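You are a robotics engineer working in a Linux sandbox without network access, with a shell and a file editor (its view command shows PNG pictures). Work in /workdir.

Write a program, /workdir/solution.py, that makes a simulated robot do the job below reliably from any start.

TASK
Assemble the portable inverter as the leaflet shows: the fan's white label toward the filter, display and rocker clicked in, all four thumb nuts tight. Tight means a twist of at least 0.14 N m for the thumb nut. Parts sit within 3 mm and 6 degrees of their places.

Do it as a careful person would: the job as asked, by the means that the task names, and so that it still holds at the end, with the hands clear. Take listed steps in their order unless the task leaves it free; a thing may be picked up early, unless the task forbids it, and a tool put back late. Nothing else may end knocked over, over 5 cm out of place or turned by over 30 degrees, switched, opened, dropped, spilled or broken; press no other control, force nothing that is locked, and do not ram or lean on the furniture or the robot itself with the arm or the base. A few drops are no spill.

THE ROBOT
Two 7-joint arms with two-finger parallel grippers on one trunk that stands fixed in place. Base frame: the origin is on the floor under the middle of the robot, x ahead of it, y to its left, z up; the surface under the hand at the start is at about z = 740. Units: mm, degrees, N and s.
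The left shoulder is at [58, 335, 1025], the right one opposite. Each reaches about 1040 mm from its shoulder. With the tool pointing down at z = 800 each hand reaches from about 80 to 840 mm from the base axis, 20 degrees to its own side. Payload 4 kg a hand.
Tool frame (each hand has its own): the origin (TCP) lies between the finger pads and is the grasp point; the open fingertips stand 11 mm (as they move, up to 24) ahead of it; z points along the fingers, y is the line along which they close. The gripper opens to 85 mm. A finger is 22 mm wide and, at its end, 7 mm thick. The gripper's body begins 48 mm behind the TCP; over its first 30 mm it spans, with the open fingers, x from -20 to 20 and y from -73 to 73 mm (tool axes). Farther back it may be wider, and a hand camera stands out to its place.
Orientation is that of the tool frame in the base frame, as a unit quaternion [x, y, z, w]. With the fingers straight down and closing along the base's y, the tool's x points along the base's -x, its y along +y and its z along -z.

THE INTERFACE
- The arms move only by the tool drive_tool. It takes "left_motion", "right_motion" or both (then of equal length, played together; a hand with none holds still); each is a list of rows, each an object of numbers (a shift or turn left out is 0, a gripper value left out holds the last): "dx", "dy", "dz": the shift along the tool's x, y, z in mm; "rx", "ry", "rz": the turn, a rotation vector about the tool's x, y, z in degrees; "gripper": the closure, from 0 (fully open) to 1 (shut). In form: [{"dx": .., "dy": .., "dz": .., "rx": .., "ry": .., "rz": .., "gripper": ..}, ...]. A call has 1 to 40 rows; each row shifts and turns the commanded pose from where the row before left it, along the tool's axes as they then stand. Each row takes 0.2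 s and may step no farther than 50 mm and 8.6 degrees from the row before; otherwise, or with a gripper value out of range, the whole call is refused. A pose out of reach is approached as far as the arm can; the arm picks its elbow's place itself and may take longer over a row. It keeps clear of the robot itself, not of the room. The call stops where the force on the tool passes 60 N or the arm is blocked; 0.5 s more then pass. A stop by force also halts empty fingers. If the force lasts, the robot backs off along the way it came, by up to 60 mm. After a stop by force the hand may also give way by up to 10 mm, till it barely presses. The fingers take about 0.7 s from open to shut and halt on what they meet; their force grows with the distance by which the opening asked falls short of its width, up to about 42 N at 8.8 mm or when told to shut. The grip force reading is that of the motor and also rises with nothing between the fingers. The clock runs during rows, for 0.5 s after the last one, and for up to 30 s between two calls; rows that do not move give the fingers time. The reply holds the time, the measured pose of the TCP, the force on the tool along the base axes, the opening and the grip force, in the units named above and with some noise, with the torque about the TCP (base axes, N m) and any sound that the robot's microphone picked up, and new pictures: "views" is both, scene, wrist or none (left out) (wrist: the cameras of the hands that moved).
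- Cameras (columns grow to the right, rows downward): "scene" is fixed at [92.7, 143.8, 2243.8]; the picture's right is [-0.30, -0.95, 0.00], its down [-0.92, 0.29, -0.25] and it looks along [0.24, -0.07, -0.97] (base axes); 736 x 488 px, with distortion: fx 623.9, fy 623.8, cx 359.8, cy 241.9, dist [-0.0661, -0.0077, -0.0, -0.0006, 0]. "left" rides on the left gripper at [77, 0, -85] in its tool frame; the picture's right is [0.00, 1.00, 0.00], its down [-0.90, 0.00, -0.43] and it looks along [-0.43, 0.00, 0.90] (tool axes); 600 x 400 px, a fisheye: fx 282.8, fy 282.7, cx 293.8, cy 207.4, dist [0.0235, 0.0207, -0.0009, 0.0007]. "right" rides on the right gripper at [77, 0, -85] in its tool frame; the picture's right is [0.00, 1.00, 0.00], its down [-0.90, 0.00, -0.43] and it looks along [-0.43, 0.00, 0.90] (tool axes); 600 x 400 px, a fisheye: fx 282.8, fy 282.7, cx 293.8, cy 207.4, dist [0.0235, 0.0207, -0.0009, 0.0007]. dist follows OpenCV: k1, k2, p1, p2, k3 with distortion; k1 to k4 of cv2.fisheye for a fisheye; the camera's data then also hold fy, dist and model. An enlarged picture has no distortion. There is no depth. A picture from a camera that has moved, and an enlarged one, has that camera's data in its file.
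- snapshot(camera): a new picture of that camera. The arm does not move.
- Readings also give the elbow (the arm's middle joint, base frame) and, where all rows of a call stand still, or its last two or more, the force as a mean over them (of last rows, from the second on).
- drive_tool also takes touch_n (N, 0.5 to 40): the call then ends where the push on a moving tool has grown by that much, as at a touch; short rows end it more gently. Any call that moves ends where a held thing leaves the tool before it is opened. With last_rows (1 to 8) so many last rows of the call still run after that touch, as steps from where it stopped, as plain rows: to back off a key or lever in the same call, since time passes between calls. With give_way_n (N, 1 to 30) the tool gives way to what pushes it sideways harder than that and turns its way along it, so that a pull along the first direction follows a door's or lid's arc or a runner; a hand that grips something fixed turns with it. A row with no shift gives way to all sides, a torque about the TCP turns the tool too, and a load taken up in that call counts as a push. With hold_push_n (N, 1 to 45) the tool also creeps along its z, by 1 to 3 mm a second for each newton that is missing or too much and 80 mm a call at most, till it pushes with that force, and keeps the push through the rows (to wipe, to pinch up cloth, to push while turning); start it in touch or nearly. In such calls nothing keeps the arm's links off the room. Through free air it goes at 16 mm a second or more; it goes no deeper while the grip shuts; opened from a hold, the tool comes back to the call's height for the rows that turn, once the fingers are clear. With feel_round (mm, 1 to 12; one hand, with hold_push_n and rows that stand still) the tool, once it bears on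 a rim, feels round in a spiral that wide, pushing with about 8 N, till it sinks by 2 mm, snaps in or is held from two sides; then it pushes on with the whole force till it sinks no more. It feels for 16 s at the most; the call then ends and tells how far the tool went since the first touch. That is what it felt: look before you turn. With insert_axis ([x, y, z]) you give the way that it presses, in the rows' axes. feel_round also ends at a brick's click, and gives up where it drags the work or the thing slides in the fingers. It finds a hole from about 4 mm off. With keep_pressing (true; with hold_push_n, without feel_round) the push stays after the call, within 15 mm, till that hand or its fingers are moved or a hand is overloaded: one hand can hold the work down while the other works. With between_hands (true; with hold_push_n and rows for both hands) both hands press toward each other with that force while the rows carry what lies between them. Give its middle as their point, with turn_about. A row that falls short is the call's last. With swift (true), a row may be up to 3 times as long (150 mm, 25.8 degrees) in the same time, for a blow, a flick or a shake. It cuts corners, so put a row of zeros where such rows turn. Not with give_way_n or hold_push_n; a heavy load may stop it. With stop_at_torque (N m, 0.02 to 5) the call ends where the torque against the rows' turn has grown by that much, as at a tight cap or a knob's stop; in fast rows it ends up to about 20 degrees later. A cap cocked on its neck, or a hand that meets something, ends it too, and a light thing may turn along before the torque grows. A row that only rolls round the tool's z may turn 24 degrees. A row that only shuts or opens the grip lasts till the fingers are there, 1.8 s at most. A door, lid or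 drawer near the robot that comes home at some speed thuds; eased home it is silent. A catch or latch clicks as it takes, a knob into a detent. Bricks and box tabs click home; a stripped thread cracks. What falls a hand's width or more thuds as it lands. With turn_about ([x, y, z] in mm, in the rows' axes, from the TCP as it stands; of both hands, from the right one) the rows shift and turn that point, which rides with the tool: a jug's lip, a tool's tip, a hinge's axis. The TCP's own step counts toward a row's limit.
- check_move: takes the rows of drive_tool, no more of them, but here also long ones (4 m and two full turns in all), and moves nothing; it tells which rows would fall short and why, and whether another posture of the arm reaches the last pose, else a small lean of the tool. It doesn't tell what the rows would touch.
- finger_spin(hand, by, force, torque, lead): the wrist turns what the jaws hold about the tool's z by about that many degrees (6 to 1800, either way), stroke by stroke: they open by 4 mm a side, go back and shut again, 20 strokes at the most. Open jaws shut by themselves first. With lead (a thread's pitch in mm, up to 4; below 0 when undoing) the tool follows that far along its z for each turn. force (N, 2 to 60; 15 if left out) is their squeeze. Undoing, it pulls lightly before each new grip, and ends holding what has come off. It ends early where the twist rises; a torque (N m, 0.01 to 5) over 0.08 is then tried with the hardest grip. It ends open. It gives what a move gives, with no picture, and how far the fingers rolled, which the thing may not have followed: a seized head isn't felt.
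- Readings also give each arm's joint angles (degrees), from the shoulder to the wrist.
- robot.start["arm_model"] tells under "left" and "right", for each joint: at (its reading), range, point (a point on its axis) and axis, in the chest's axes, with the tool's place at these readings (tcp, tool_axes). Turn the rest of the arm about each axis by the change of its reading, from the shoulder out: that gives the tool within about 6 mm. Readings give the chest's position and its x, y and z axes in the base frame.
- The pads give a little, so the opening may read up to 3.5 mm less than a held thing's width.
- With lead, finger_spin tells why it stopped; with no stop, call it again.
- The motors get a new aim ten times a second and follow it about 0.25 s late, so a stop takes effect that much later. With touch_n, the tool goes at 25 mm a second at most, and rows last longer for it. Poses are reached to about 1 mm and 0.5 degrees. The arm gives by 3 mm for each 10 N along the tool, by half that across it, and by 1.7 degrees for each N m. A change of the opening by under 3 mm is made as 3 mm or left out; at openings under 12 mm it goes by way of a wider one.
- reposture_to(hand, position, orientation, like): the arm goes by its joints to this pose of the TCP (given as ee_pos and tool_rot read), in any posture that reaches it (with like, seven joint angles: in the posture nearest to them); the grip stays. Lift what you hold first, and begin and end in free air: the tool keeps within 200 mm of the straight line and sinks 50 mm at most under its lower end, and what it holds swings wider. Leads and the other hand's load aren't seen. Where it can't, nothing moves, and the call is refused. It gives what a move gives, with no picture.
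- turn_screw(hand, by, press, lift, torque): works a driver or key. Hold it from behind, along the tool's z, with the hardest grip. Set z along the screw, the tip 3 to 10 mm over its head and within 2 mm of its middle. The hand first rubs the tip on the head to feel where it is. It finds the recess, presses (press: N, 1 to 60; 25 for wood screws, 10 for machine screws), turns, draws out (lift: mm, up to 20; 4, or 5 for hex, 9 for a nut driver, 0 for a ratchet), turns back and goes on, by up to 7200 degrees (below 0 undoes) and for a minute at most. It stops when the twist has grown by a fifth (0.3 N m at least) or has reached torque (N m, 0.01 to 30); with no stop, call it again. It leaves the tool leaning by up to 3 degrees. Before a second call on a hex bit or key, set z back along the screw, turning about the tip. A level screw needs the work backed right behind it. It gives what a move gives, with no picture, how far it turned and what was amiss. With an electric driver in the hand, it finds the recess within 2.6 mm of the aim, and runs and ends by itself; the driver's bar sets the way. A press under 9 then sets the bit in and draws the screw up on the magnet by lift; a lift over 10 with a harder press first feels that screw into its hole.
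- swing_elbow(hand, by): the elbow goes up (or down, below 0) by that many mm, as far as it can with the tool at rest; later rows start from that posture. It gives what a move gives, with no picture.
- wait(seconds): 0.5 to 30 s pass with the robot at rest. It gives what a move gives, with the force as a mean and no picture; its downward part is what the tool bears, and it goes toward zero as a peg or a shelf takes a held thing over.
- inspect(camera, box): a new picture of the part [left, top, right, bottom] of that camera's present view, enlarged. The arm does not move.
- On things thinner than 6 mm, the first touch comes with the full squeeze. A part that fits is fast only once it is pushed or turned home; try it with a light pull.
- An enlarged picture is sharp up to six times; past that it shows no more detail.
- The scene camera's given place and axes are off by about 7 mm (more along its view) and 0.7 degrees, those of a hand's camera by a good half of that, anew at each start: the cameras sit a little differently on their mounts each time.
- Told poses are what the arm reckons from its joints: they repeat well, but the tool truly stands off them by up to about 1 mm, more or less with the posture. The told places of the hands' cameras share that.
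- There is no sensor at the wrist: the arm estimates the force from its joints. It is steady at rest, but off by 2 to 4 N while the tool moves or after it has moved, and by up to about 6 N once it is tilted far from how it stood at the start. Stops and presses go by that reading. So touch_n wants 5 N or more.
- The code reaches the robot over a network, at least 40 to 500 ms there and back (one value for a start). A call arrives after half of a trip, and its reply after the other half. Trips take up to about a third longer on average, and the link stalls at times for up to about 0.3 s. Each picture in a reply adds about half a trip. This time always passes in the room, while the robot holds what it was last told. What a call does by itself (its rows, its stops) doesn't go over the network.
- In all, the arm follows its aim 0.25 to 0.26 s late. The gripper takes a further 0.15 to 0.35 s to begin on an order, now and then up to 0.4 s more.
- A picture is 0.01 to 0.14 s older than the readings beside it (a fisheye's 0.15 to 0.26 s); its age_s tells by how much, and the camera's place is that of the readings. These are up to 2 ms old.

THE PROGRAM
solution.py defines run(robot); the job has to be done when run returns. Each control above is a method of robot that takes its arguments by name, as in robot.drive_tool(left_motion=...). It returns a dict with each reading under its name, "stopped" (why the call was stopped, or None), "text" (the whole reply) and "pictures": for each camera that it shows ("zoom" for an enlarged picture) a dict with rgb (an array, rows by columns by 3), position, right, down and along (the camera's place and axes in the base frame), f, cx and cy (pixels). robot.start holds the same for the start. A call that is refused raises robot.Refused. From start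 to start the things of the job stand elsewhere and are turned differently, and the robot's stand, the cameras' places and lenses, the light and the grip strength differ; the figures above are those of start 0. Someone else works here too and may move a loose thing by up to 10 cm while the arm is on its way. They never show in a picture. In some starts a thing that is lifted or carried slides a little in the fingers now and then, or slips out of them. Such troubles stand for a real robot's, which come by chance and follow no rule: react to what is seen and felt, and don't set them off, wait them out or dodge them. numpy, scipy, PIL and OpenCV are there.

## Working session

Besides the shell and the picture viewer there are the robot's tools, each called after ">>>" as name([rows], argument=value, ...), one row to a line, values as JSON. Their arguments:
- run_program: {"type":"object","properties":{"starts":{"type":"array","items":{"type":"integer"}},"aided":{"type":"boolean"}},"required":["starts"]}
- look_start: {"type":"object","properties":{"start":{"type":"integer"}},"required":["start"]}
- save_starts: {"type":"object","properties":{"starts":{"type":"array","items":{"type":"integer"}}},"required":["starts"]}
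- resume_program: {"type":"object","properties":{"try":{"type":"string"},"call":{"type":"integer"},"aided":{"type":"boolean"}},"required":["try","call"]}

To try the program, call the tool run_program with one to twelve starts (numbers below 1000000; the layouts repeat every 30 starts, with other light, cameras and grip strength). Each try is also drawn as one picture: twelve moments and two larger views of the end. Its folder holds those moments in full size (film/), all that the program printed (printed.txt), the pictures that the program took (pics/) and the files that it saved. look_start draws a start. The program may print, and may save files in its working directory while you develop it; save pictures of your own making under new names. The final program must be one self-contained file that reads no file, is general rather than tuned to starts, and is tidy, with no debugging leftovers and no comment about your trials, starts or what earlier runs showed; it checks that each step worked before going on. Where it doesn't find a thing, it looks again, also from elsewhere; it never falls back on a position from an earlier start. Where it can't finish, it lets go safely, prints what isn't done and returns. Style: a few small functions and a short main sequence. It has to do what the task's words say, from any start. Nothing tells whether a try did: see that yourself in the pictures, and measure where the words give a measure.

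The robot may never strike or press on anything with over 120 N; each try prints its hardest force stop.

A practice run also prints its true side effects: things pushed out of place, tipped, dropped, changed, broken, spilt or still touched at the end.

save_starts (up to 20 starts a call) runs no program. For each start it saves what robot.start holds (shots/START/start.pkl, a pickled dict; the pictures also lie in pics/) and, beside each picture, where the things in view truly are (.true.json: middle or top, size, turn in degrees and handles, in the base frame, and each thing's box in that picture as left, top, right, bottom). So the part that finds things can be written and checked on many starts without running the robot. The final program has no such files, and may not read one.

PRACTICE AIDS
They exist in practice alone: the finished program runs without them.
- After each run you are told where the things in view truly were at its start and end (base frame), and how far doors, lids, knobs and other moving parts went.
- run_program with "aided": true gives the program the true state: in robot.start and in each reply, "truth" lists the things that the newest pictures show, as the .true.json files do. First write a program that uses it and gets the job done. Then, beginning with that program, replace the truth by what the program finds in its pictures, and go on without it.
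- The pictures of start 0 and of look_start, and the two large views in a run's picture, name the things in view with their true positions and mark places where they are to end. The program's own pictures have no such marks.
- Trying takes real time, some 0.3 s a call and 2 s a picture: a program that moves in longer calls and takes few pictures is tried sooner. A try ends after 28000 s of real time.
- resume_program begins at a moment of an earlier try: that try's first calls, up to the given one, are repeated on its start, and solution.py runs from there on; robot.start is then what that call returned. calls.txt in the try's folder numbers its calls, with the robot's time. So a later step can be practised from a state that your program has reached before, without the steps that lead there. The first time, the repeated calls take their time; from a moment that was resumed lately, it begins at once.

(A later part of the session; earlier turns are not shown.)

```bash
cd /workdir && cat dev/lib.py dev/sum.py dev/lg.sh dev/t_plan.py dev/plan.sh dev/ov.py dev/restore.py
```

```text
import sys,glob,pickle,time,os,json
sys.path.insert(0,'/workdir/dev')
exec(compile(''.join(open(f).read() for f in sorted(glob.glob('/workdir/src/*.py'))),'/workdir/solution.py','exec'))
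from mont import mont
from reach import truth
np.set_printoptions(precision=2,suppress=True,linewidth=200)
def P6(x): return shift(*x[:3])@turn(*x[3:])
def V6(T): return np.r_[T[:3,3],rotation_of(T)]
def overlay(view,items,g=0.7,others=()):
    im=np.ascontiguousarray((255*(view.image[...,::-1]/255)**g).astype('u1'))
    for k,(pose,shape) in enumerate(items):
        P,W=marks_from(view,shape,pose); s=visible_marks(view,shape,pose,others)
        a=view.project(P[s]); t=unit(view.project(P[s]+0.1*W[s])-a)
        for u,v in zip(a,t): cv2.line(im,tuple(((u-2.5*v)*16).astype(int)),tuple(((u+2.5*v)*16).astype(int)),[(0,0,255),(0,255,0),(255,0,255),(0,255,255)][k%4],1,cv2.LINE_AA,4)
    return np.ascontiguousarray(im[::-1,::-1])
NAMES={'inverter chassis':'chassis','board rail':'rail','tested circuit board':'board','case fan':'fan','air filter':'filter','louvred end plate':'louvre','outlet end plate':'outlet','inverter cover':'cover','thumb nut':'nut','display module':'display','power rocker':'rocker','plate stand':'stand'}
from shots import start as shot_start
def unpickle(f):
    f=open(f,'rb'); out=[]
    while True:
        try: out.append(pickle.load(f))
        except EOFError: return out
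def rundir(r): return glob.glob(f'/workdir/runs/{r}')[0]
def load_views(r,want=None):
    d=rundir(r); M=unpickle(d+'/views.pkl'); F=sorted(glob.glob(d+'/pics/*zoom.png'),key=lambda f:int(os.path.basename(f).split('_')[0])); V={}
    tint={m['side']:m['tint'] for m in M if m['tint'] is not None}; err={m['side']:m['err'] for m in M}
    st=glob.glob(d+'/state_*.pkl')
    if st:
        for h,a in zip(('right','left'),pickle.load(open(st[0],'rb'))['arms']): tint[h]=a['table_tint']; err[h]=a['mount_error']
    for m,f in zip(M,F[-len(M):]):
        if want and not want(m): continue
        v=View(dict(rgb=cv2.imread(f)[...,::-1],f=m['f'],cx=m['c'][0],cy=m['c'][1]),m['pose']@inverse(m['err'])@err[m['side']],tint.get(m['side']))
        if m['box'] not in PAD_BOXES: v.block(m['tool'],finger_shape(round(m['opening'])))
        v.m=m; V[m['n']]=v
    return V
def states(r): return sorted(int(f.split('_')[-1][:-4]) for f in glob.glob(rundir(r)+'/state_*.pkl'))
class FakeRobot: start=shot_start(0)
def load_bench(r,n=None):
    S=pickle.load(open(f'{rundir(r)}/state_{n or states(r)[0]}.pkl','rb')); b=Bench(FakeRobot); restore(b,S); return b
exec(open('/workdir/dev/restore.py').read())
exec(open('/workdir/dev/meas.py').read())
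# one-screen summary of runs: sum.py RUNGLOB...   (Q=1: only steps with anything unusual)
import sys,glob,re,os
for g in sys.argv[1:]:
  for d in sorted(glob.glob('/workdir/runs/'+g)):
    steps=[['']]
    for l in open(d+'/log.txt'):
        l=l.strip(); o=steps[-1]
        if m:=re.match(r'== STEP (\d+) (\w+) call=(\d+)',l): steps.append([f'{m[2]}@{m[3]}'])
        elif m:=re.match(r'TAKE (\w+) (\w)\w+ w=(\d+)\S* tilt=(\d+)',l): o.append(f'{m[1] if not o[0].startswith(m[1]) else ""}[{m[2]}{m[3]} t{m[4]}]')
        elif m:=re.match(r'HEIGHT \w+ (\w)\w+ \[([^]]*)\]',l): o.append(('H' if m[1]=='T' else '!NOT-IN')+'('+','.join('%.1f'%float(x) for x in m[2].split()[:3])+')')
        elif m:=re.match(r'ERROR \w+ (\S+) (\S+)',l): o.append('E(%.1f,%.1f)'%(float(m[1]),float(m[2])))
        elif l.startswith('Trouble'): o.append('!'+l[9:110])
        elif l.startswith('WHERE'): o.append('<'+'>'.join(l.split(' > ')[-3:])+'>')
        elif l.startswith('HEARD'): o.append(('!' if 'snap' not in l else '')+'~'+l[6:l.index('[')].strip())
        elif 'feel_round' in l: o.append('!feel')
        elif 'left the tool' in l: o.append('!LEFT')
        elif m:=re.search(r'fingers rolled: (\d+)',l): o.append('r'+m[1]+('*' if 'torque asked' in l else '!?' if 'STOP' in l else ''))
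        elif l.startswith(('Not done','The inverter','== END')) or re.match(r'\w*Error',l): steps.append(['!'+l[:90]])
    print('##',os.path.basename(d),'L%d'%(int(d.split('start')[1])%30))
    print(' | '.join(' '.join(s) for s in steps if '!' in ' '.join(s) or not os.environ.get('Q')))
#!/bin/sh
# lg.sh RUN 'start pattern' ['end pattern'] : compact log; ALL=1 keeps plain moves
f=$(ls -d /workdir/runs/$1 | head -1)/log.txt
awk "/$2/,/${3:-NEVERMATCH}/" $f | grep -v '^   ' | grep -v '^  File' | grep -v 'FIT side_view' | { [ -n "$ALL" ] && cat || grep -v '^  #.* drive_ . [0-9]*  p=.*op=[0-9.]*/[0-9.]*   $'; } | sed -e "s/, 'insert_axis': \[[^]]*\]//" -e 's/; the commanded pose.*//' -e "s/{'touch_n': \([0-9.]*\)}/T\1/" -e 's/np.float64//g' -e 's/\(\.[0-9][0-9]\)[0-9]*/\1/g' -e 's/  */ /g' | cut -c1-${W:-220}
# offline kinematic run of the whole job from a run's first state: python dev/t_plan.py RUN...
exec(open('/workdir/dev/lib.py').read())
import traceback
class Fake:
    start=shot_start(0)
    class Refused(Exception): pass
    def __init__(s): s.t=0
    def bind(s,b): s.b=b; s.A={a.side:a for a in b.arms}; s.P={a.side:a.aim for a in b.arms}; s.O={h:85 for h in s.A}; s.J={a.side:a.joints for a in b.arms}; s.W={h:0 for h in s.A}
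    def reply(s,**k):
        r=dict(stopped=None,text='',heard='snap')
        for h in s.A: r.update({h+'_ee_pos':s.P[h][:3,3],h+'_tool_rot':Rotation.from_matrix(s.P[h][:3,:3]).as_quat(),h+'_opening':s.O[h],h+'_joint angles':s.J[h]})
        return r|k
    def drive_tool(s,**k):
        h='left' if 'left_motion' in k else 'right'; a=s.A[h]; worst=9
        for r in k[h+'_motion']:
            s.t+=0.2
            if 'gripper' in r: s.O[h]=max(s.W[h],85*(1-r['gripper'])); s.W[h]=0; s.t+=1
            p=s.P[h]@shift(*[r.get(x,0) for x in('dx','dy','dz')])@turn(*[r.get(x,0) for x in('rx','ry','rz')])
            j=a.posture(p)
            if j is None: print(f'   !! {h} unreachable row',p[:3,3],[f.name for f in traceback.extract_stack()[3:-3]])
            else: s.J[h]=j
            s.P[h]=p
            worst=min(worst,gap(p,hand_shape(round(s.O[h])),s.b.pairs(a.load,s.b.other(a).load,CUR[0])+s.b.room+s.b.other(a).bodies()[:1]))
        if worst<0: print(f'   !! {h} hand gap {worst:.1f}',[f.name for f in traceback.extract_stack()[3:-3]])
        s.t+=0.8; return s.reply()
    def reposture_to(s,hand,position,orientation,like):
        s.P[hand]=shift(*position); s.P[hand][:3,:3]=Rotation.from_quat(orientation).as_matrix(); s.t+=1+np.abs(np.array(like)-s.J[hand]).max()/20; s.J[hand]=np.array(like); return s.reply()
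    def finger_spin(s,hand,**k): return s.reply(stopped='torque asked',**{'fingers rolled':2})
    def wait(s,seconds): s.t+=1.3; return s.reply()
CUR=[None]
Arm.inspect=lambda arm,*a,**k:arm.call('wait',seconds=0.5) and None
Bench.refit=lambda *a,**k:None
Bench.survey=lambda b:print('   survey')
side_view=lambda *a:[]; check_label=lambda *a:None; visible_marks=lambda *a:np.zeros(1); fit=lambda v,s,p,*a:Fit(p,1.0)
def seat_error(b,arm,thing,place):
    arm.open_to(60); h=thing.pose[2,3]-(b.chassis.pose@place)[2,3]
    if thing.name=='nut' or getattr(thing,'looked',0): return 0,0
    thing.looked=1; return 0,max(h,3*(thing.name in('display','rocker')))
_c=close_on
def close_on(arm,thing,grip):
    arm.robot.W[arm.side]=grip.width; CUR[0]=thing; print(f' [{arm.side[0]} w{grip.width:.0f} t{arccos(-arm.pose[2,2]):.0f} e{arm.joints[3]:.0f}',end=''); _c(arm,thing,grip)
_l=let_go
def let_go(arm): print(f' > t{arccos(-arm.pose[2,2]):.0f} e{arm.joints[3]:.0f} j{arm.joints[6]:.0f}{" air" if arm.pose[2,3]>930 else ""}]',end=''); _l(arm)
_m=mount
def mount(b,seat):
    t=time.process_time(); print(' ',seat.name,end=''); _m(b,seat); t=time.process_time()-t; print(f' ({t:.0f}s)' if t>4 else '',end='')
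_B=Bench
_p=persist
def persist(b,step,tries=1): return _p(b,step,1)
for r in sys.argv[1:] or ['*']:
  for d in sorted(glob.glob(f'/workdir/dev/states/L{r}.pkl')):
    R=Fake(); b=_B(R); restore(b,pickle.load(open(d,'rb'))); R.bind(b); Bench=lambda robot:b
    for a in b.arms: b.choose_parking(a)
    print(d[-7:-4],end=''); run(R)
cd /workdir; export OMP_NUM_THREADS=1 OPENBLAS_NUM_THREADS=1; (python dev/t_plan.py '?[0-4]' > /tmp/p1 2>&1 & python dev/t_plan.py '?[5-9]' > /tmp/p2 2>&1; wait)
cat /tmp/p1 /tmp/p2 | python -c "
import sys,re
s=sys.stdin.read(); s=re.sub(r'( +!! \w+ unreachable row[^\n]*\n)+',' UNREACH',s)
s=re.sub(r'  [a-z]+ \[[lr] w\d+ t(0|15) e\d+ > t(0|15) e\d+ j-?\d+\](?=  |The)','',s); s=re.sub(r' [je]-?\d+','',s)
s=re.sub(r'(nut|display|rocker) \[\w w\d+ t\d+ > t\d+\] \[\w w\d+ t(0|15) > t(0|15)\]',lambda m:m[1][0].upper()+'R',s); print(re.sub(' +',' ',s).replace('The inverter is assembled.',' OK'))" | cut -c1-300
import sys,glob,cv2,os
sys.path.insert(0,'/workdir/dev')
from mont import mont
run=glob.glob(f'/workdir/runs/{sys.argv[1]}')[0]; ims=[]
for a in sys.argv[2:]:
    for f in sorted(glob.glob(f'{run}/ov/{a}*.jpg')) or sorted(glob.glob(f'{run}/pics/{a}*.png')) or sorted(glob.glob(f'{run}/{a}')):
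        im=cv2.imread(f); cv2.putText(im,os.path.basename(f)[:-4],(5,25),0,0.9,(0,255,255),2); ims.append(im)
s=int(os.environ.get('S',420)); mont(ims,min(len(ims),4 if len(ims)!=6 else 3),size=(s,s*ims[0].shape[0]//ims[0].shape[1]))
def restore(b,S):
    keep=[]
    for name,pose in S['things']:
        t=next(t for t in b.things if t.name==name and t not in keep); t.pose=pose; keep.append(t)
    gone=[t for t in b.things if t not in keep]
    for seat in SEATS[:len(gone)]:
        t=next(t for t in gone if t.name==seat.name and t in b.things); b.build_in(t,seat.pose)
    b.open_table=S['bare'].copy(); b.map_room(type('S',(),dict(bare=np.zeros(GRID.shape[:2]))))
    for a,d in zip(b.arms,S['arms']): a.__dict__.update(d); a.pose=a.aim
    b.first_place=b.chassis.pose
    return len(gone)
```

View /workdir/start0/pics/000_scene.png

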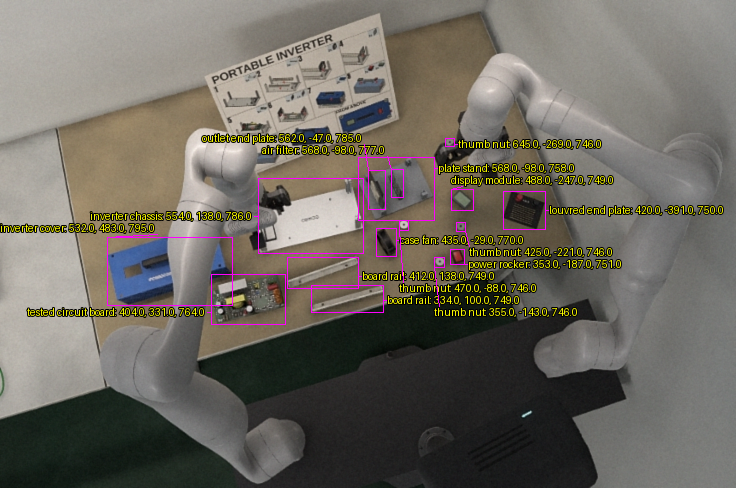

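```bash
cd /workdir && cat dev/meas.py dev/lowfits.py dev/mont.py dev/slides.py; Q=1 python dev/sum.py '018*'; ls runs/018_start188 | head -30; df -h . | tail -1
```

```text
# generic re-measuring: make(params)->shape; groups=[(views,pose,freedoms,others)]
def measure(make,p0,groups,spreads=(5,3,2,2,1.5,1.5),prior=0.3):
    p=np.array(p0,float); poses=[g[1] for g in groups]
    for sp in spreads:
        sh=make(*p); A=[];b=[];W=[]; n=len(p)+sum(len(g[2]) for g in groups); o=len(p)
        ds=[make(*(p+0.01*e)) for e in np.eye(len(p))]
        for (views,_,fr,oth),pose in zip(groups,poses):
            for v in views:
                P,Wy=marks_from(v,sh,pose); s=visible_marks(v,sh,pose,oth)
                sl,g=scan_across(v,P[s],Wy[s],int(2*sp)+2); off,cl=nearest_edges(sl,sp)
                J=np.zeros((s.sum(),n))
                for i,d in enumerate(ds):
                    if len(d.marks)==len(sh.marks): J[:,i]=((marks_from(v,d,pose)[0][s]-P[s])*g).sum(1)/0.01
                J[:,o:o+len(fr)]=np.hstack([g,np.radians(np.cross(P[s]-apply(pose,sh.middle),g))])[:,fr]
                A.append(J);b.append(off);W.append(cl)
            o+=len(fr)
        A=np.vstack(A);b=np.hstack(b);W=np.hstack(W);x=np.zeros(n)
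        for _ in range(5):
            w=W**2/(1+((b-A@x)/(0.7*sp))**2)**2; H=(A.T*w)@A+prior*np.eye(n); x=np.linalg.solve(H,(A.T*w)@b)
        p+=x[:len(p)]; o=len(p)
        for k,g in enumerate(groups): poses[k]=moved(poses[k],middle_of(sh,poses[k]),x[o:o+len(g[2])]@np.eye(6)[list(g[2])]); o+=len(g[2])
    print('p',p,'\nsd',np.sqrt(np.diag(np.linalg.inv(H)))[:len(p)],'rms',np.sqrt(np.average((b-A@x)**2,weights=w)))
    return p,poses
def load_fits(r):
    F=unpickle(rundir(r)+'/fits.pkl')
    for f in F:
        oth=[]
        for p,bx in f['others']:
            s=Shape()
            for b in bx: s.solid(*b.T)
            oth.append((p,s))
        f['others']=oth; f['ns']=[v[0] for v in f['views']]; f['run']=r
    return F
def fit_views(f):
    V=load_views(f['run'],lambda m:m['n'] in f['ns']); out=[]
    for n,pose,op in f['views']:
        v=V[n]; v.pose=pose; v.open=np.unpackbits(op).reshape(v.open.shape).astype('f4'); out.append(v)
    return out
import sys,glob,re
o=[]
for f in sorted(glob.glob('/workdir/runs/'+sys.argv[1]+'/log.txt')):
    for l in open(f):
        if m:=re.match(r'  FIT refit (\w+) v\[(\d+).*s=(\S+) c=(\S+) n=(\[.*?\])',l):
            q=float(m[3])*float(m[4])**0.5
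            if 0.2<q<float(sys.argv[2]): o.append((round(q,2),f.split('start')[1][:-8],m[1],m[2],m[3],m[4]))
print(' | '.join(' '.join(map(str,x)) for x in sorted(o)))
import sys,pickle,cv2,numpy as np
def mont(ims,n=3,out='/tmp/a.png',size=None):
    if size: ims=[cv2.resize(i,size,interpolation=cv2.INTER_AREA) for i in ims]
    h=max(i.shape[0] for i in ims); w=max(i.shape[1] for i in ims)
    ims=[np.pad(i,((0,h-i.shape[0]),(0,w-i.shape[1]),(0,0))) for i in ims]
    while len(ims)%n: ims.append(ims[0]*0)
    cv2.imwrite(out,np.vstack([np.hstack(ims[i:i+n]) for i in range(0,len(ims),n)]))
if __name__=='__main__':
    L=pickle.load(open(sys.argv[1]+'/log.pkl','rb'))
    g=float(sys.argv[4]) if len(sys.argv)>4 else 1
    ims=[]
    for i,p in enumerate(L):
        if any(p['tag'].startswith(t) for t in sys.argv[2].split(',')):
            im=np.ascontiguousarray((255*(p['rgb'][::-1,::-1,::-1]/255.)**g).astype(np.uint8)); cv2.putText(im,f"{i} f={p['f']:.0f}",(5,20),0,0.6,(0,0,255),2); ims.append(im)
    mont(ims,3,sys.argv[3])
import sys,glob,re,numpy as np
for f in sorted(glob.glob('/workdir/runs/'+sys.argv[1]+'/log.txt')):
    o=[]; held=False; n=0; pushed=False
    for l in open(f):
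        if m:=re.match(r'  #(\d+) .* op=([\d.]+)/([\d.]+)',l):
            h=float(m[3])>25 and float(m[2])>1
            if h and not held: n+=1; pushed=False
            held=h; pushed|='hold_push' in l or 'STOP' in l
        if (m:=re.match(r'  FIT refit (\w+) v\[(\d+).*s=(\S+) .* d=\[(.*)\]',l)) and held and m[1]!='chassis' and not pushed and float(m[3])>0.55:
            d=np.array(m[4].split(),float)
            if np.abs(d[:3]).max()>2 or np.abs(d[3:5]).max()>2.5: o.append(f'{m[1]}@{m[2]}({",".join("%.0f"%x for x in d)})')
    print(f.split('start')[1][:-8],n,' '.join(o))
## 018_start181 L1
filter@173 [r3 t15] !feel H(-1.8,0.2,-0.1) E(0.5,0.0) | rocker@461 [r31 t15] !feel ~'snap' H(0.4,-2.6,0.1) E(1.6,0.5) | !The inverter is assembled. | !== END call=689 t=1394.2 real=1791 cpu=76
## 018_start182 L2
nut@506 [l22 t0] !the nut is not where it should be <take_hold>reach_for>refit> | !The inverter is assembled. | !== END call=669 t=951.0 real=1337 cpu=77
## 018_start183 L3
display@353 [r31 t0] !the display is not where it should be <line_up>measure_load>refit> | display@399 !the display is not where it should be <line_up>measure_load>refit> | display@438 !the display is not where it should be <line_up>measure_load>refit> | display@475 !the display is not where it should be <line_up>measure_load>refit> | !Not done: display, rocker, nut, nut, nut, nut | !== END call=495 t=873.2 real=1123 cpu=85
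## 018_start185 L5
rail@100 [l16 t0] !the rail is not where it should be <take_hold>reach_for>refit> | !The inverter is assembled. | !== END call=741 t=1134.8 real=1545 cpu=91
## 018_start186 L6
louvre@321 [r73 t2] !the fingers did not close on the louvre <take_hold>reach_for>close_on> | louvre@359 [r73 t1] !the fingers did not close on the louvre <take_hold>reach_for>close_on> | louvre@397 !no hand gets at the louvre and its place <WHERE persist>mount>fetch> | louvre@419 !no hand gets at the louvre and its place <WHERE persist>mount>fetch> | !Not done: louvre, cover, display, rocker, nut, nut, nut, nut | !== END call=421 t=653.2 real=832 cpu=73
## 018_start187 L7
filter@153 [r3 t0] H(-0.8,-0.4,9.2) E(0.3,9.3) E(3.4,3.6) [l60 t44] !something is in the way of the filter <pick_up>take_hold>reach_for> | filter@246 [l60 t42] !the chassis is not where it should be <mount>find_place>refit> !~'thud' | filter@285 !the filter is not where it should be <line_up>measure_load>refit> | filter@314 !the filter is not where it should be <line_up>measure_load>refit> | !Not done: filter, board, outlet, louvre, cover, display, rocker, nut, nut, nut, nut | !== END call=333 t=545.8 real=762 cpu=60
## 018_start188 L8
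filter@175 [r3 t15] !feel !NOT-IN(-6.0,-0.6,12.8) !feel !NOT-IN(-5.8,2.0,12.5) [l3 t1] !feel H(-0.1,0.5,1.6) E(0.5,1.8) | display@472 [r31 t0] !the display is not where it should be <take_hold>reach_for>refit> | rocker@554 [r24 t15] !the chassis is not where it should be <mount>line_up>refit> | rocker@603 !the chassis is not where it should be <mount>line_up>refit> | rocker@638 !the chassis is not where it should be <mount>line_up>refit> | rocker@675 !feel ~'snap' H(-1.6,1.2,0.5) E(0.9,1.0) | nut@787 [r22 t4] !the nut is not where it should be <take_hold>reach_for>refit> | !The inverter is assembled. | !== END call=949 t=1647.9 real=2245 cpu=130
## 018_start193 L13
cover@349 [l15 t0] !feel H(0.6,-2.4,-0.7) E(2.8,2.2) E(2.7,2.1) E(2.7,2.2) [l15 t1] H(0.1,-0.2,0.1) E(0.3,0.2) | !The inverter is assembled. | !== END call=761 t=1209.4 real=1708 cpu=84
## 018_start197 L17
fan@148 [l20 t15] !LEFT !the fan slipped from the fingers <feel_to>drive>call> | filter@260 [l3 t0] !~'thud' !LEFT !the filter slipped from the fingers <travel>swing_to>call> !the right arm has no clear way <close_views>overlook>travel> | filter@398 !the filter is not in sight <WHERE persist>mount>fetch> | filter@461 !the filter is not in sight <WHERE persist>mount>fetch> | !Not done: filter, board, outlet, louvre, cover, display, rocker, nut, nut, nut, nut | !== END call=463 t=1014.7 real=1122 cpu=174
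## 018_start202 L22
rail@104 [l16 t0] H(0.2,0.1,-0.3) E(0.6,3.2) E(0.4,3.4) E(0.8,3.0) [l16 t1] H(0.3,-0.1,0.5) E(0.3,3.9) E(0.3,4.2) E(0.3,3.6) [l16 t1] H(0.0,-0.4,0.9) E(0.4,3.5) E(0.5,3.4) E(0.2,3.4) !the rail does not sit in its place <WHERE persist>mount> | rail@330 [l16 t3] H(0.1,-0.3,0.1) E(0.5,3.6) E(0.4,3.6) E(0.3,3.5) [l16 t1] H(0.3,-0.4,0.3) E(0.4,3.4) E(0.1,4.1) E(0.6,3.0) [l16 t1] H(0.3,-0.4,0.1) E(0.0,3.5) E(0.2,3.2) E(0.5,2.5) !the rail does not sit in its place <WHERE persist>mount> | rail@562 !no hand gets at the rail and its place <WHERE persist>mount>fetch> | rail@584 [l16 t4] !feel H(1.0,0.8,0.1) E(0.9,4.9) E(1.5,4.9) E(1.5,5.1) [l16 t2] H(0.3,-0.4,0.4) E(0.3,3.4) E(0.9,2.6) E(0.4,3.2) [l16 t1] H(0.4,-0.4,0.3) E(0.7,3.2) E(0.9,2.7) E(1.1,2.5) !the rail does not sit in its place <WHERE persist>mount> | !Not done: rail, fan, filter, board, outlet, louvre, cover, display, rocker, nut, nut, nut, | !== END call=789 t=1217.3 real=1423 cpu=103
## 018_start203 L23
rocker@458 [r31 t0] !the chassis is not where it should be <mount>line_up>refit> | rocker@508 !the chassis is not where it should be <mount>line_up>refit> | rocker@544 !the chassis is not where it should be <mount>line_up>refit> | rocker@578 !the chassis is not where it should be <mount>line_up>refit> | !Not done: rocker, nut, nut, nut, nut | !== END call=602 t=954.7 real=1243 cpu=79
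## 018_start206 L26
louvre@291 [r73 t5] !the fingers did not close on the louvre <take_hold>reach_for>close_on> | louvre@331 !no hand gets at the louvre and its place <WHERE persist>mount>fetch> | louvre@355 !no hand gets at the louvre and its place <WHERE persist>mount>fetch> | louvre@377 !no hand gets at the louvre and its place <WHERE persist>mount>fetch> | !Not done: louvre, cover, display, rocker, nut, nut, nut, nut | !== END call=379 t=678.5 real=851 cpu=67
calls.txt
film
film.png
fits.pkl
log.txt
ov
pics
printed.txt
solution.py
state_101.pkl
state_138.pkl
state_175.pkl
state_300.pkl
state_335.pkl
state_379.pkl
state_424.pkl
state_472.pkl
state_49.pkl
state_514.pkl
state_554.pkl
state_603.pkl
state_638.pkl
state_675.pkl
state_703.pkl
state_745.pkl
state_787.pkl
state_820.pkl
state_882.pkl
views.pkl
/dev/vda        252G  4.1G   78G   6% /
```

```bash
cd /workdir && grep -h "^HEIGHT" runs/01[478]_*/log.txt | python -c "
import sys,re,numpy as np,collections
np.set_printoptions(precision=1,suppress=True,linewidth=200)
D=collections.defaultdict(list)
for l in sys.stdin:
    m=re.match(r'HEIGHT (\w+) (\w+) \[(.*?)\] hold \[(.*?)\]',l)
    if m: D[m[1]].append([float(x) for x in (m[3]+' '+m[4]).split()])
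for k,v in D.items():
    v=np.array(v); print(k,len(v),'Hz med',np.median(v[:,2]).round(1),'range',v[:,2].min(),v[:,2].max(),'hold med|.|',np.median(abs(v[:,6:]),0),'p90',np.percentile(abs(v[:,6:]),90,0),'max',abs(v[:,6:]).max(0))
"; grep -h "finger" runs/014_start120/log.txt | cut -c1-420 | head -12
```

```text
rail 40 Hz med 0.3 range -0.8 1.74 hold med|.| [0.3 0.1 0.4 0.3 0.1 0.1] p90 [0.6 0.3 0.8 0.6 0.7 0.3] max [0.9 0.8 1.3 1.7 0.7 0.5]
fan 15 Hz med 0.0 range -0.45 0.59 hold med|.| [0.2 0.5 0.3 0.1 0.3 0.1] p90 [0.5 1.  0.9 0.4 0.5 0.3] max [0.7 1.2 4.4 1.6 0.6 0.4]
filter 17 Hz med 8.7 range -0.06 12.84 hold med|.| [0.5 0.6 0.5 0.2 0.3 0.2] p90 [3.3 3.2 0.8 0.7 1.8 0.7] max [5.6 4.4 2.1 1.4 2.2 1.2]
board 12 Hz med 0.3 range -0.11 0.93 hold med|.| [0.3 0.2 0.2 0.1 0.1 0.1] p90 [0.9 0.5 0.8 0.5 0.5 0.4] max [4.8 0.8 8.4 0.9 6.4 0.4]
outlet 12 Hz med 0.2 range -0.31 1.03 hold med|.| [0.2 0.4 0.3 0.4 0.2 0.2] p90 [0.8 0.6 1.3 0.7 0.4 0.6] max [0.9 1.1 5.8 1.  0.4 0.7]
louvre 9 Hz med 0.5 range 0.07 0.91 hold med|.| [0.5 0.4 0.4 0.1 0.1 0.2] p90 [1.4 3.8 1.3 2.9 0.5 2.6] max [1.9 8.  1.3 6.3 0.6 3.4]
cover 10 Hz med 0.2 range -0.74 0.84 hold med|.| [0.5 0.3 0.3 0.2 0.1 0.1] p90 [1.9 0.6 0.5 0.3 0.2 0.1] max [3.  0.6 0.7 0.3 0.3 0.3]
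display 8 Hz med -1.5 range -2.11 -0.1 hold med|.| [0.4 0.2 0.3 0.1 0.1 0.1] p90 [0.9 0.4 0.8 0.3 0.4 0.2] max [1.2 0.6 1.  0.3 0.6 0.3]
rocker 8 Hz med -0.1 range -1.83 4.73 hold med|.| [0.5 0.4 0.4 0.1 0.3 0.1] p90 [0.9 0.7 0.6 1.4 2.  0.4] max [1.1 0.9 0.8 1.9 2.3 0.8]
nut 24 Hz med 4.9 range 3.76 6.09 hold med|.| [0.3 0.2 0.5 0.2 0.1 0. ] p90 [0.7 1.1 0.9 1.  0.7 0. ] max [1.1 2.  1.1 2.  1.1 0. ]
```

```bash
cd /workdir && ALL=1 W=260 dev/lg.sh '018_start181' 'STEP 3' 'STEP 4' | tail -22; ALL=1 W=260 dev/lg.sh '018_start188' 'STEP 3' 'STEP 4' | grep -B5 -A3 HEIGHT
```

```text
 #187 t=396.8 repost r p=[652.9, 91.7, 959.1] F=[-0.1, -1.7, 0.5] op=3.9/39.8 [ 41 58 2 31 9 81 -47] 
 FIT refit chassis v[189] s=0.86 c=1.00 n=[348] d=[ 0.16 0.82 0. 0. 0. -0.03]
 FIT refit filter v[191, 193] s=0.83 c=0.98 n=[25, 192] d=[-0.28 -0.13 -0.04 -0.17 0.2 -0.39]
 #194 t=406.2 drive_ r 3 p=[652.3, 91.3, 925.4] F=[0.3, -0.1, 2.3] op=3.9/39.6 
 #195 t=410.6 drive_ r 17 T8.0 p=[652.4, 91.1, 843.0] F=[0.3, -0.6, 1.7] op=3.9/39.9 
 FIT refit chassis v[197] s=0.82 c=0.97 n=[101] d=[-0.07 0.01 0. 0. 0. -0. ]
 FIT refit filter v[197, 199] s=0.84 c=0.99 n=[19, 159] d=[ 0.52 0.01 -0.48 0.2 -0.64 0.18]
 #200 t=417.2 drive_ r 1 T8.0 p=[652.2, 91.2, 843.4] F=[0.2, -0.9, 1.5] op=3.9/39.6 
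 FIT refit chassis v[202] s=0.83 c=0.97 n=[100] d=[ 0.24 -0.27 0. 0. 0. -0. ]
 FIT refit filter v[202, 204] s=0.85 c=1.00 n=[20, 159] d=[-0.11 0.4 -0.23 0.13 -0.01 0.06]
 #205 t=423.7 drive_ r 1 T8.0 p=[652.2, 91.4, 844.3] F=[0.2, -0.8, 1.7] op=3.9/39.8 
 #206 t=426.1 drive_ r 7 T10 p=[652.5, 91.6, 837.4] F=[0.1, -0.8, 6.5] op=3.9/39.2 
 #207 t=427.5 drive_ r 1 T10 p=[652.5, 91.7, 837.4] F=[0.1, -0.7, 6.4] op=3.9/40.1 
 #208 t=428.7 drive_ r 1 T10 p=[653.0, 91.7, 836.7] F=[-0.6, -0.9, 7.0] op=3.9/39.5 
 #209 t=432.1 drive_ r 8 {'hold_push_n': 20, 'feel_round': 3} p=[652.9, 93.6, 825.6] F=[-0.1, -1.2, 2.6] op=3.9/39.7 STOP stopped in row 8 (right hand): it sank and bears again, or is held from two sides
HEIGHT filter True [-1.82 0.19 -0.06 0.1 -0.12 0.2 ] hold [ 0.36 0.36 -0.75 0.16 -0.45 -0.14]
 #210 t=433.7 drive_ r 1 p=[653.7, 95.3, 826.8] F=[0.6, 1.2, 3.5] op=12.9/0.1 
 #211 t=435.3 drive_ r 3 p=[646.5, 97.0, 853.2] F=[0.1, -0.5, -0.2] op=12.9/0.1 
 #212 t=437.3 drive_ r 1 p=[646.8, 96.8, 853.3] F=[-0.4, -0.7, 0.4] op=60.5/0.0 
 FIT refit filter v[214, 216] s=0.86 c=1.00 n=[40, 145] d=[ 1.36 -0.21 -0.03 -0.03 -3.06 -0.49]
ERROR filter 0.53 0.01
== STEP 4 board call=216 t=441.4 real=582 cpu=36
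 #214 t=361.4 drive_ r 1 T8.0 p=[554.4, 190.5, 842.5] F=[0.7, 0.0, 0.6] op=4.1/38.7 
 #215 t=363.4 drive_ r 7 T10 p=[554.7, 191.2, 838.5] F=[1.3, -0.4, 5.7] op=4.1/39.4 
 #216 t=364.2 drive_ r 1 T10 p=[554.9, 191.5, 838.5] F=[1.7, 0.2, 5.4] op=4.1/38.8 
 #217 t=365.0 drive_ r 1 T10 p=[555.0, 191.4, 838.5] F=[2.0, 0.6, 6.4] op=4.1/39.0 
 #218 t=381.8 drive_ r 8 {'hold_push_n': 20, 'feel_round': 3} p=[552.4, 195.1, 837.2] F=[-2.1, 0.2, 10.8] op=4.1/38.5 the right tool went since the first touch: [-2.7, 3.7, -1.3]
HEIGHT filter False [-6.02 -0.6 12.84 0.59 0.45 -0.48] hold [ 0.46 -3.14 0.04 0.24 -0.17 0.02]
 #219 t=383.6 drive_ r 6 p=[555.0, 194.2, 957.4] F=[0.5, -0.2, 0.9] op=4.1/38.7 
 #220 t=384.3 drive_ r 1 p=[551.6, 195.5, 960.0] F=[0.9, 1.3, 0.4] op=4.1/39.1 
 #221 t=385.2 repost r p=[554.9, 191.0, 959.5] F=[1.4, 1.5, 0.9] op=4.1/39.3 [ 50 53 0 41 8 74 -32] 
--
 #239 t=402.6 drive_ r 1 T8.0 p=[554.9, 189.6, 842.0] F=[-0.2, 0.0, 0.1] op=4.1/39.0 
 #240 t=404.6 drive_ r 7 T10 p=[555.9, 190.8, 837.3] F=[-0.2, -1.1, 8.1] op=4.1/38.5 
 #241 t=405.4 drive_ r 1 T10 p=[556.1, 191.0, 837.3] F=[1.0, -0.2, 7.3] op=4.1/38.7 
 #242 t=406.1 drive_ r 1 T10 p=[556.1, 191.3, 837.3] F=[-0.2, -1.3, 9.4] op=4.1/39.4 
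 #243 t=422.9 drive_ r 8 {'hold_push_n': 20, 'feel_round': 3} p=[554.7, 195.3, 835.9] F=[-2.2, -1.1, 12.3] op=4.1/38.5 the right tool went since the first touch: [-1.3, 3.9, -1.4]
HEIGHT filter False [-5.82 2. 12.46 0.79 0.25 -0.85] hold [ 2.11 -3.24 0.96 0.01 -1.75 -0.15]
 #244 t=424.8 drive_ r 6 p=[557.1, 194.0, 956.9] F=[1.8, 0.2, -0.5] op=4.1/39.0 
 #245 t=425.6 drive_ r 1 p=[554.2, 195.2, 957.9] F=[1.7, -0.8, 0.4] op=4.1/39.0 
 #246 t=430.6 repost r p=[430.5, -3.6, 958.8] F=[0.3, -0.7, 1.2] op=4.1/38.8 [ 32 23 -2 97 -14 51 51] 
--
 FIT refit chassis v[288] s=0.81 c=1.00 n=[125] d=[ 0.19 0.12 0. -0. 0. 0. ]
 FIT refit filter v[288, 290] s=0.77 c=1.00 n=[39, 76] d=[-0.14 -0. -0.26 0.19 -0.22 -0.06]
 #291 t=494.9 drive_ l 1 T8.0 p=[558.7, 190.9, 840.8] F=[0.4, -0.2, -0.2] op=4.1/39.1 
 #292 t=497.3 drive_ l 7 T10 p=[558.7, 190.6, 836.9] F=[0.7, 0.0, 0.5] op=4.1/38.5 STOP stopped in row 7 (left hand): the force on the tool changed by as much as was asked
 #293 t=502.3 drive_ l 8 {'hold_push_n': 20, 'feel_round': 3} p=[558.3, 192.1, 824.5] F=[-0.5, 0.7, -0.1] op=4.1/38.4 STOP stopped in row 8 (left hand): it sank and bears again, or is held from two sides
HEIGHT filter True [-0.06 0.49 1.61 -0.28 -1.46 -0.17] hold [-0.44 -1.24 -0.51 -0.62 -0.01 -0.04]
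 #294 t=503.5 drive_ l 1 p=[558.3, 192.9, 825.6] F=[-1.0, 2.3, 0.9] op=12.9/0.0 
 #295 t=504.7 drive_ l 3 p=[558.6, 193.8, 853.7] F=[-0.7, 0.5, -3.3] op=12.9/0.0 
 #296 t=506.1 drive_ l 1 p=[557.6, 193.5, 853.5] F=[-0.7, 0.3, -1.9] op=60.3/0.1 
```

```bash
cd /workdir && for d in runs/01[478]_*; do echo "## $d"; awk '/STEP 3/,/STEP 4/' $d/log.txt | grep -E "touch_n': 10|hold_push|HEIGHT|ERROR" | head -9 | sed -e 's/.*drive_ . \([0-9]*\) {.\([a-z_]*\).: \([0-9]*\).*p=\[.*, \([0-9.]*\)\] F=\(\[[^]]*\]\).*/\2\3 z\4 F\5/' -e 's/hold \[.*//' -e 's/touch_n/T/' -e 's/hold_push_n/P/' | tr '\n' '|' | sed 's/  */ /g'; echo; done 2>/dev/null | grep -B1 '|' | cut -c1-330
```

```text
## runs/017_start153
T10 z833.2 F[-4.2, -2.6, 4.0]|T10 z833.1 F[-3.9, -2.6, 3.9]|T10 z831.7 F[-3.8, -2.9, 4.0]|HEIGHT filter True [-0.04 0.1 8.7 -0.15 0.15 -0.19] |ERROR filter 0.34 8.75|P10 z829.7 F[-5.7, -2.6, 10.1]|P30 z829.4 F[-10.8, -4.9, 30.1]|ERROR filter 0.97 0.02|
## runs/017_start154
T10 z833.6 F[-0.4, -2.1, 3.4]|T10 z833.5 F[-0.4, -2.1, 3.3]|T10 z832.3 F[-0.4, -2.2, 3.4]|HEIGHT filter True [ 0.8 -0.28 9.27 -0.16 -0.34 0.02] |ERROR filter 0.81 8.52|P10 z830.0 F[-4.6, -1.8, 9.2]|P30 z829.9 F[-10.8, -5.5, 29.6]|ERROR filter 0.36 0.13|
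## runs/017_start156
T10 z836.7 F[-2.2, -0.5, 8.3]|T10 z836.7 F[-2.2, -0.5, 8.2]|T10 z836.7 F[-2.7, -0.7, 10.0]|P20 z830.5 F[-2.1, -1.5, 2.3]|HEIGHT filter True [ 2.27 -2.05 7.13 -0.28 -0.62 -0.97] |ERROR filter 1.33 8.75|P10 z830.2 F[-3.6, -2.4, 5.9]|P30 z829.6 F[-10.7, -4.8, 29.2]|ERROR filter 0.42 0.08|
## runs/017_start172
T10 z841.7 F[-4.4, -1.2, 9.3]|T10 z841.5 F[-4.5, -1.1, 8.9]|T10 z841.4 F[-5.0, -1.6, 10.5]|P20 z838.3 F[-7.1, -0.6, 9.5]|HEIGHT filter False [ 2.82 3.31 10.81 0.28 -1.05 3.29] |T10 z837.8 F[-1.6, 0.0, 5.0]|T10 z837.8 F[-0.5, 0.7, 4.0]|T10 z837.8 F[0.0, 0.8, 5.2]|P20 z836.4 F[4.5, -1.0, 8.8]|
## runs/018_start181
T10 z837.4 F[0.1, -0.8, 6.5]|T10 z837.4 F[0.1, -0.7, 6.4]|T10 z836.7 F[-0.6, -0.9, 7.0]|P20 z825.6 F[-0.1, -1.2, 2.6]|HEIGHT filter True [-1.82 0.19 -0.06 0.1 -0.12 0.2 ] |ERROR filter 0.53 0.01|
## runs/018_start182
T10 z833.5 F[-1.9, 1.2, 5.8]|T10 z833.3 F[-2.0, 1.1, 5.6]|T10 z832.0 F[-2.5, 0.9, 5.0]|HEIGHT filter True [-0.24 0.23 8.88 0.23 -0.02 0.22] |ERROR filter 0.53 9.22|P10 z833.1 F[-1.9, 1.3, 6.7]|P30 z829.2 F[-8.5, 1.6, 29.1]|ERROR filter 0.19 0.29|
## runs/018_start183
T10 z831.4 F[-0.9, 0.2, 0.1]|T10 z831.4 F[-0.9, 0.4, -0.1]|T10 z830.8 F[-1.0, 0.0, 0.2]|HEIGHT filter True [-0.09 0.22 8.37 0.21 0.2 0.1 ] |ERROR filter 0.03 8.06|P10 z830.2 F[-1.5, -1.7, 8.7]|P30 z829.9 F[-8.1, -4.1, 29.7]|ERROR filter 0.06 0.21|
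## runs/018_start185
T10 z831.3 F[0.3, -1.1, 2.7]|T10 z831.2 F[0.6, -1.5, 1.8]|T10 z830.8 F[-0.4, -2.4, 2.9]|HEIGHT filter True [-0.17 0. 8.2 -0.29 -0.1 0.01] |ERROR filter 0.65 7.64|P10 z829.3 F[-0.6, -1.2, 9.3]|P30 z829.2 F[-7.7, -4.2, 30.6]|ERROR filter 0.31 0.41|
## runs/018_start186
T10 z832.1 F[0.0, 0.5, 3.0]|T10 z832.1 F[0.1, 0.4, 3.0]|T10 z831.5 F[-0.1, 0.5, 2.4]|HEIGHT filter True [-0.6 0.39 8.74 0.07 -0.15 0.08] |ERROR filter 0.67 8.53|P10 z829.6 F[-1.5, -1.0, 9.1]|P30 z829.3 F[-5.7, -2.8, 30.4]|ERROR filter 0.73 0.14|
## runs/018_start187
T10 z831.9 F[-2.0, 1.0, 3.5]|T10 z831.7 F[-2.4, 0.9, 3.4]|T10 z831.5 F[-3.5, 0.4, 4.1]|HEIGHT filter True [-0.78 -0.37 9.21 -0.2 -0.1 -0.09] |ERROR filter 0.34 9.33|P10 z829.4 F[-1.1, -0.1, 9.4]|P30 z829.2 F[-4.8, -2.3, 29.4]|ERROR filter 3.44 3.65|
## runs/018_start188
T10 z838.5 F[1.3, -0.4, 5.7]|T10 z838.5 F[1.7, 0.2, 5.4]|T10 z838.5 F[2.0, 0.6, 6.4]|P20 z837.2 F[-2.1, 0.2, 10.8]|HEIGHT filter False [-6.02 -0.6 12.84 0.59 0.45 -0.48] |T10 z837.3 F[-0.2, -1.1, 8.1]|T10 z837.3 F[1.0, -0.2, 7.3]|T10 z837.3 F[-0.2, -1.3, 9.4]|P20 z835.9 F[-2.2, -1.1, 12.3]|
## runs/018_start193
T10 z831.7 F[3.4, 0.7, 3.9]|T10 z831.6 F[3.3, 0.7, 3.8]|T10 z830.0 F[3.3, 0.7, 3.6]|HEIGHT filter True [ 0.29 0.24 7.45 -0.02 -0.05 -0.03] |ERROR filter 0.24 7.34|P10 z829.5 F[-0.9, 0.8, 9.6]|P30 z829.2 F[-8.7, -3.1, 30.0]|ERROR filter 1.23 0.29|
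--
## runs/018_start203
T10 z831.2 F[0.4, -1.2, 4.1]|T10 z830.2 F[0.1, -0.7, 2.1]|T10 z830.0 F[-0.4, -1.2, 2.5]|HEIGHT filter True [-0.15 0.07 7.68 0.02 0.04 0.09] |ERROR filter 0.24 7.20|P10 z830.5 F[-3.4, -0.7, 9.7]|P30 z830.7 F[-8.2, -4.6, 29.3]|ERROR filter 0.79 0.75|
## runs/018_start206
T10 z834.1 F[-1.7, -1.0, 2.4]|T10 z834.0 F[-1.6, -0.9, 2.2]|T10 z833.2 F[-2.1, -0.8, 2.2]|HEIGHT filter True [ 0.2 0.64 9.64 0.03 -0.21 0.22] |ERROR filter 0.13 9.64|P10 z829.1 F[-3.8, -0.2, 9.8]|P30 z828.9 F[-8.8, -2.6, 30.8]|ERROR filter 2.29 0.23|
```

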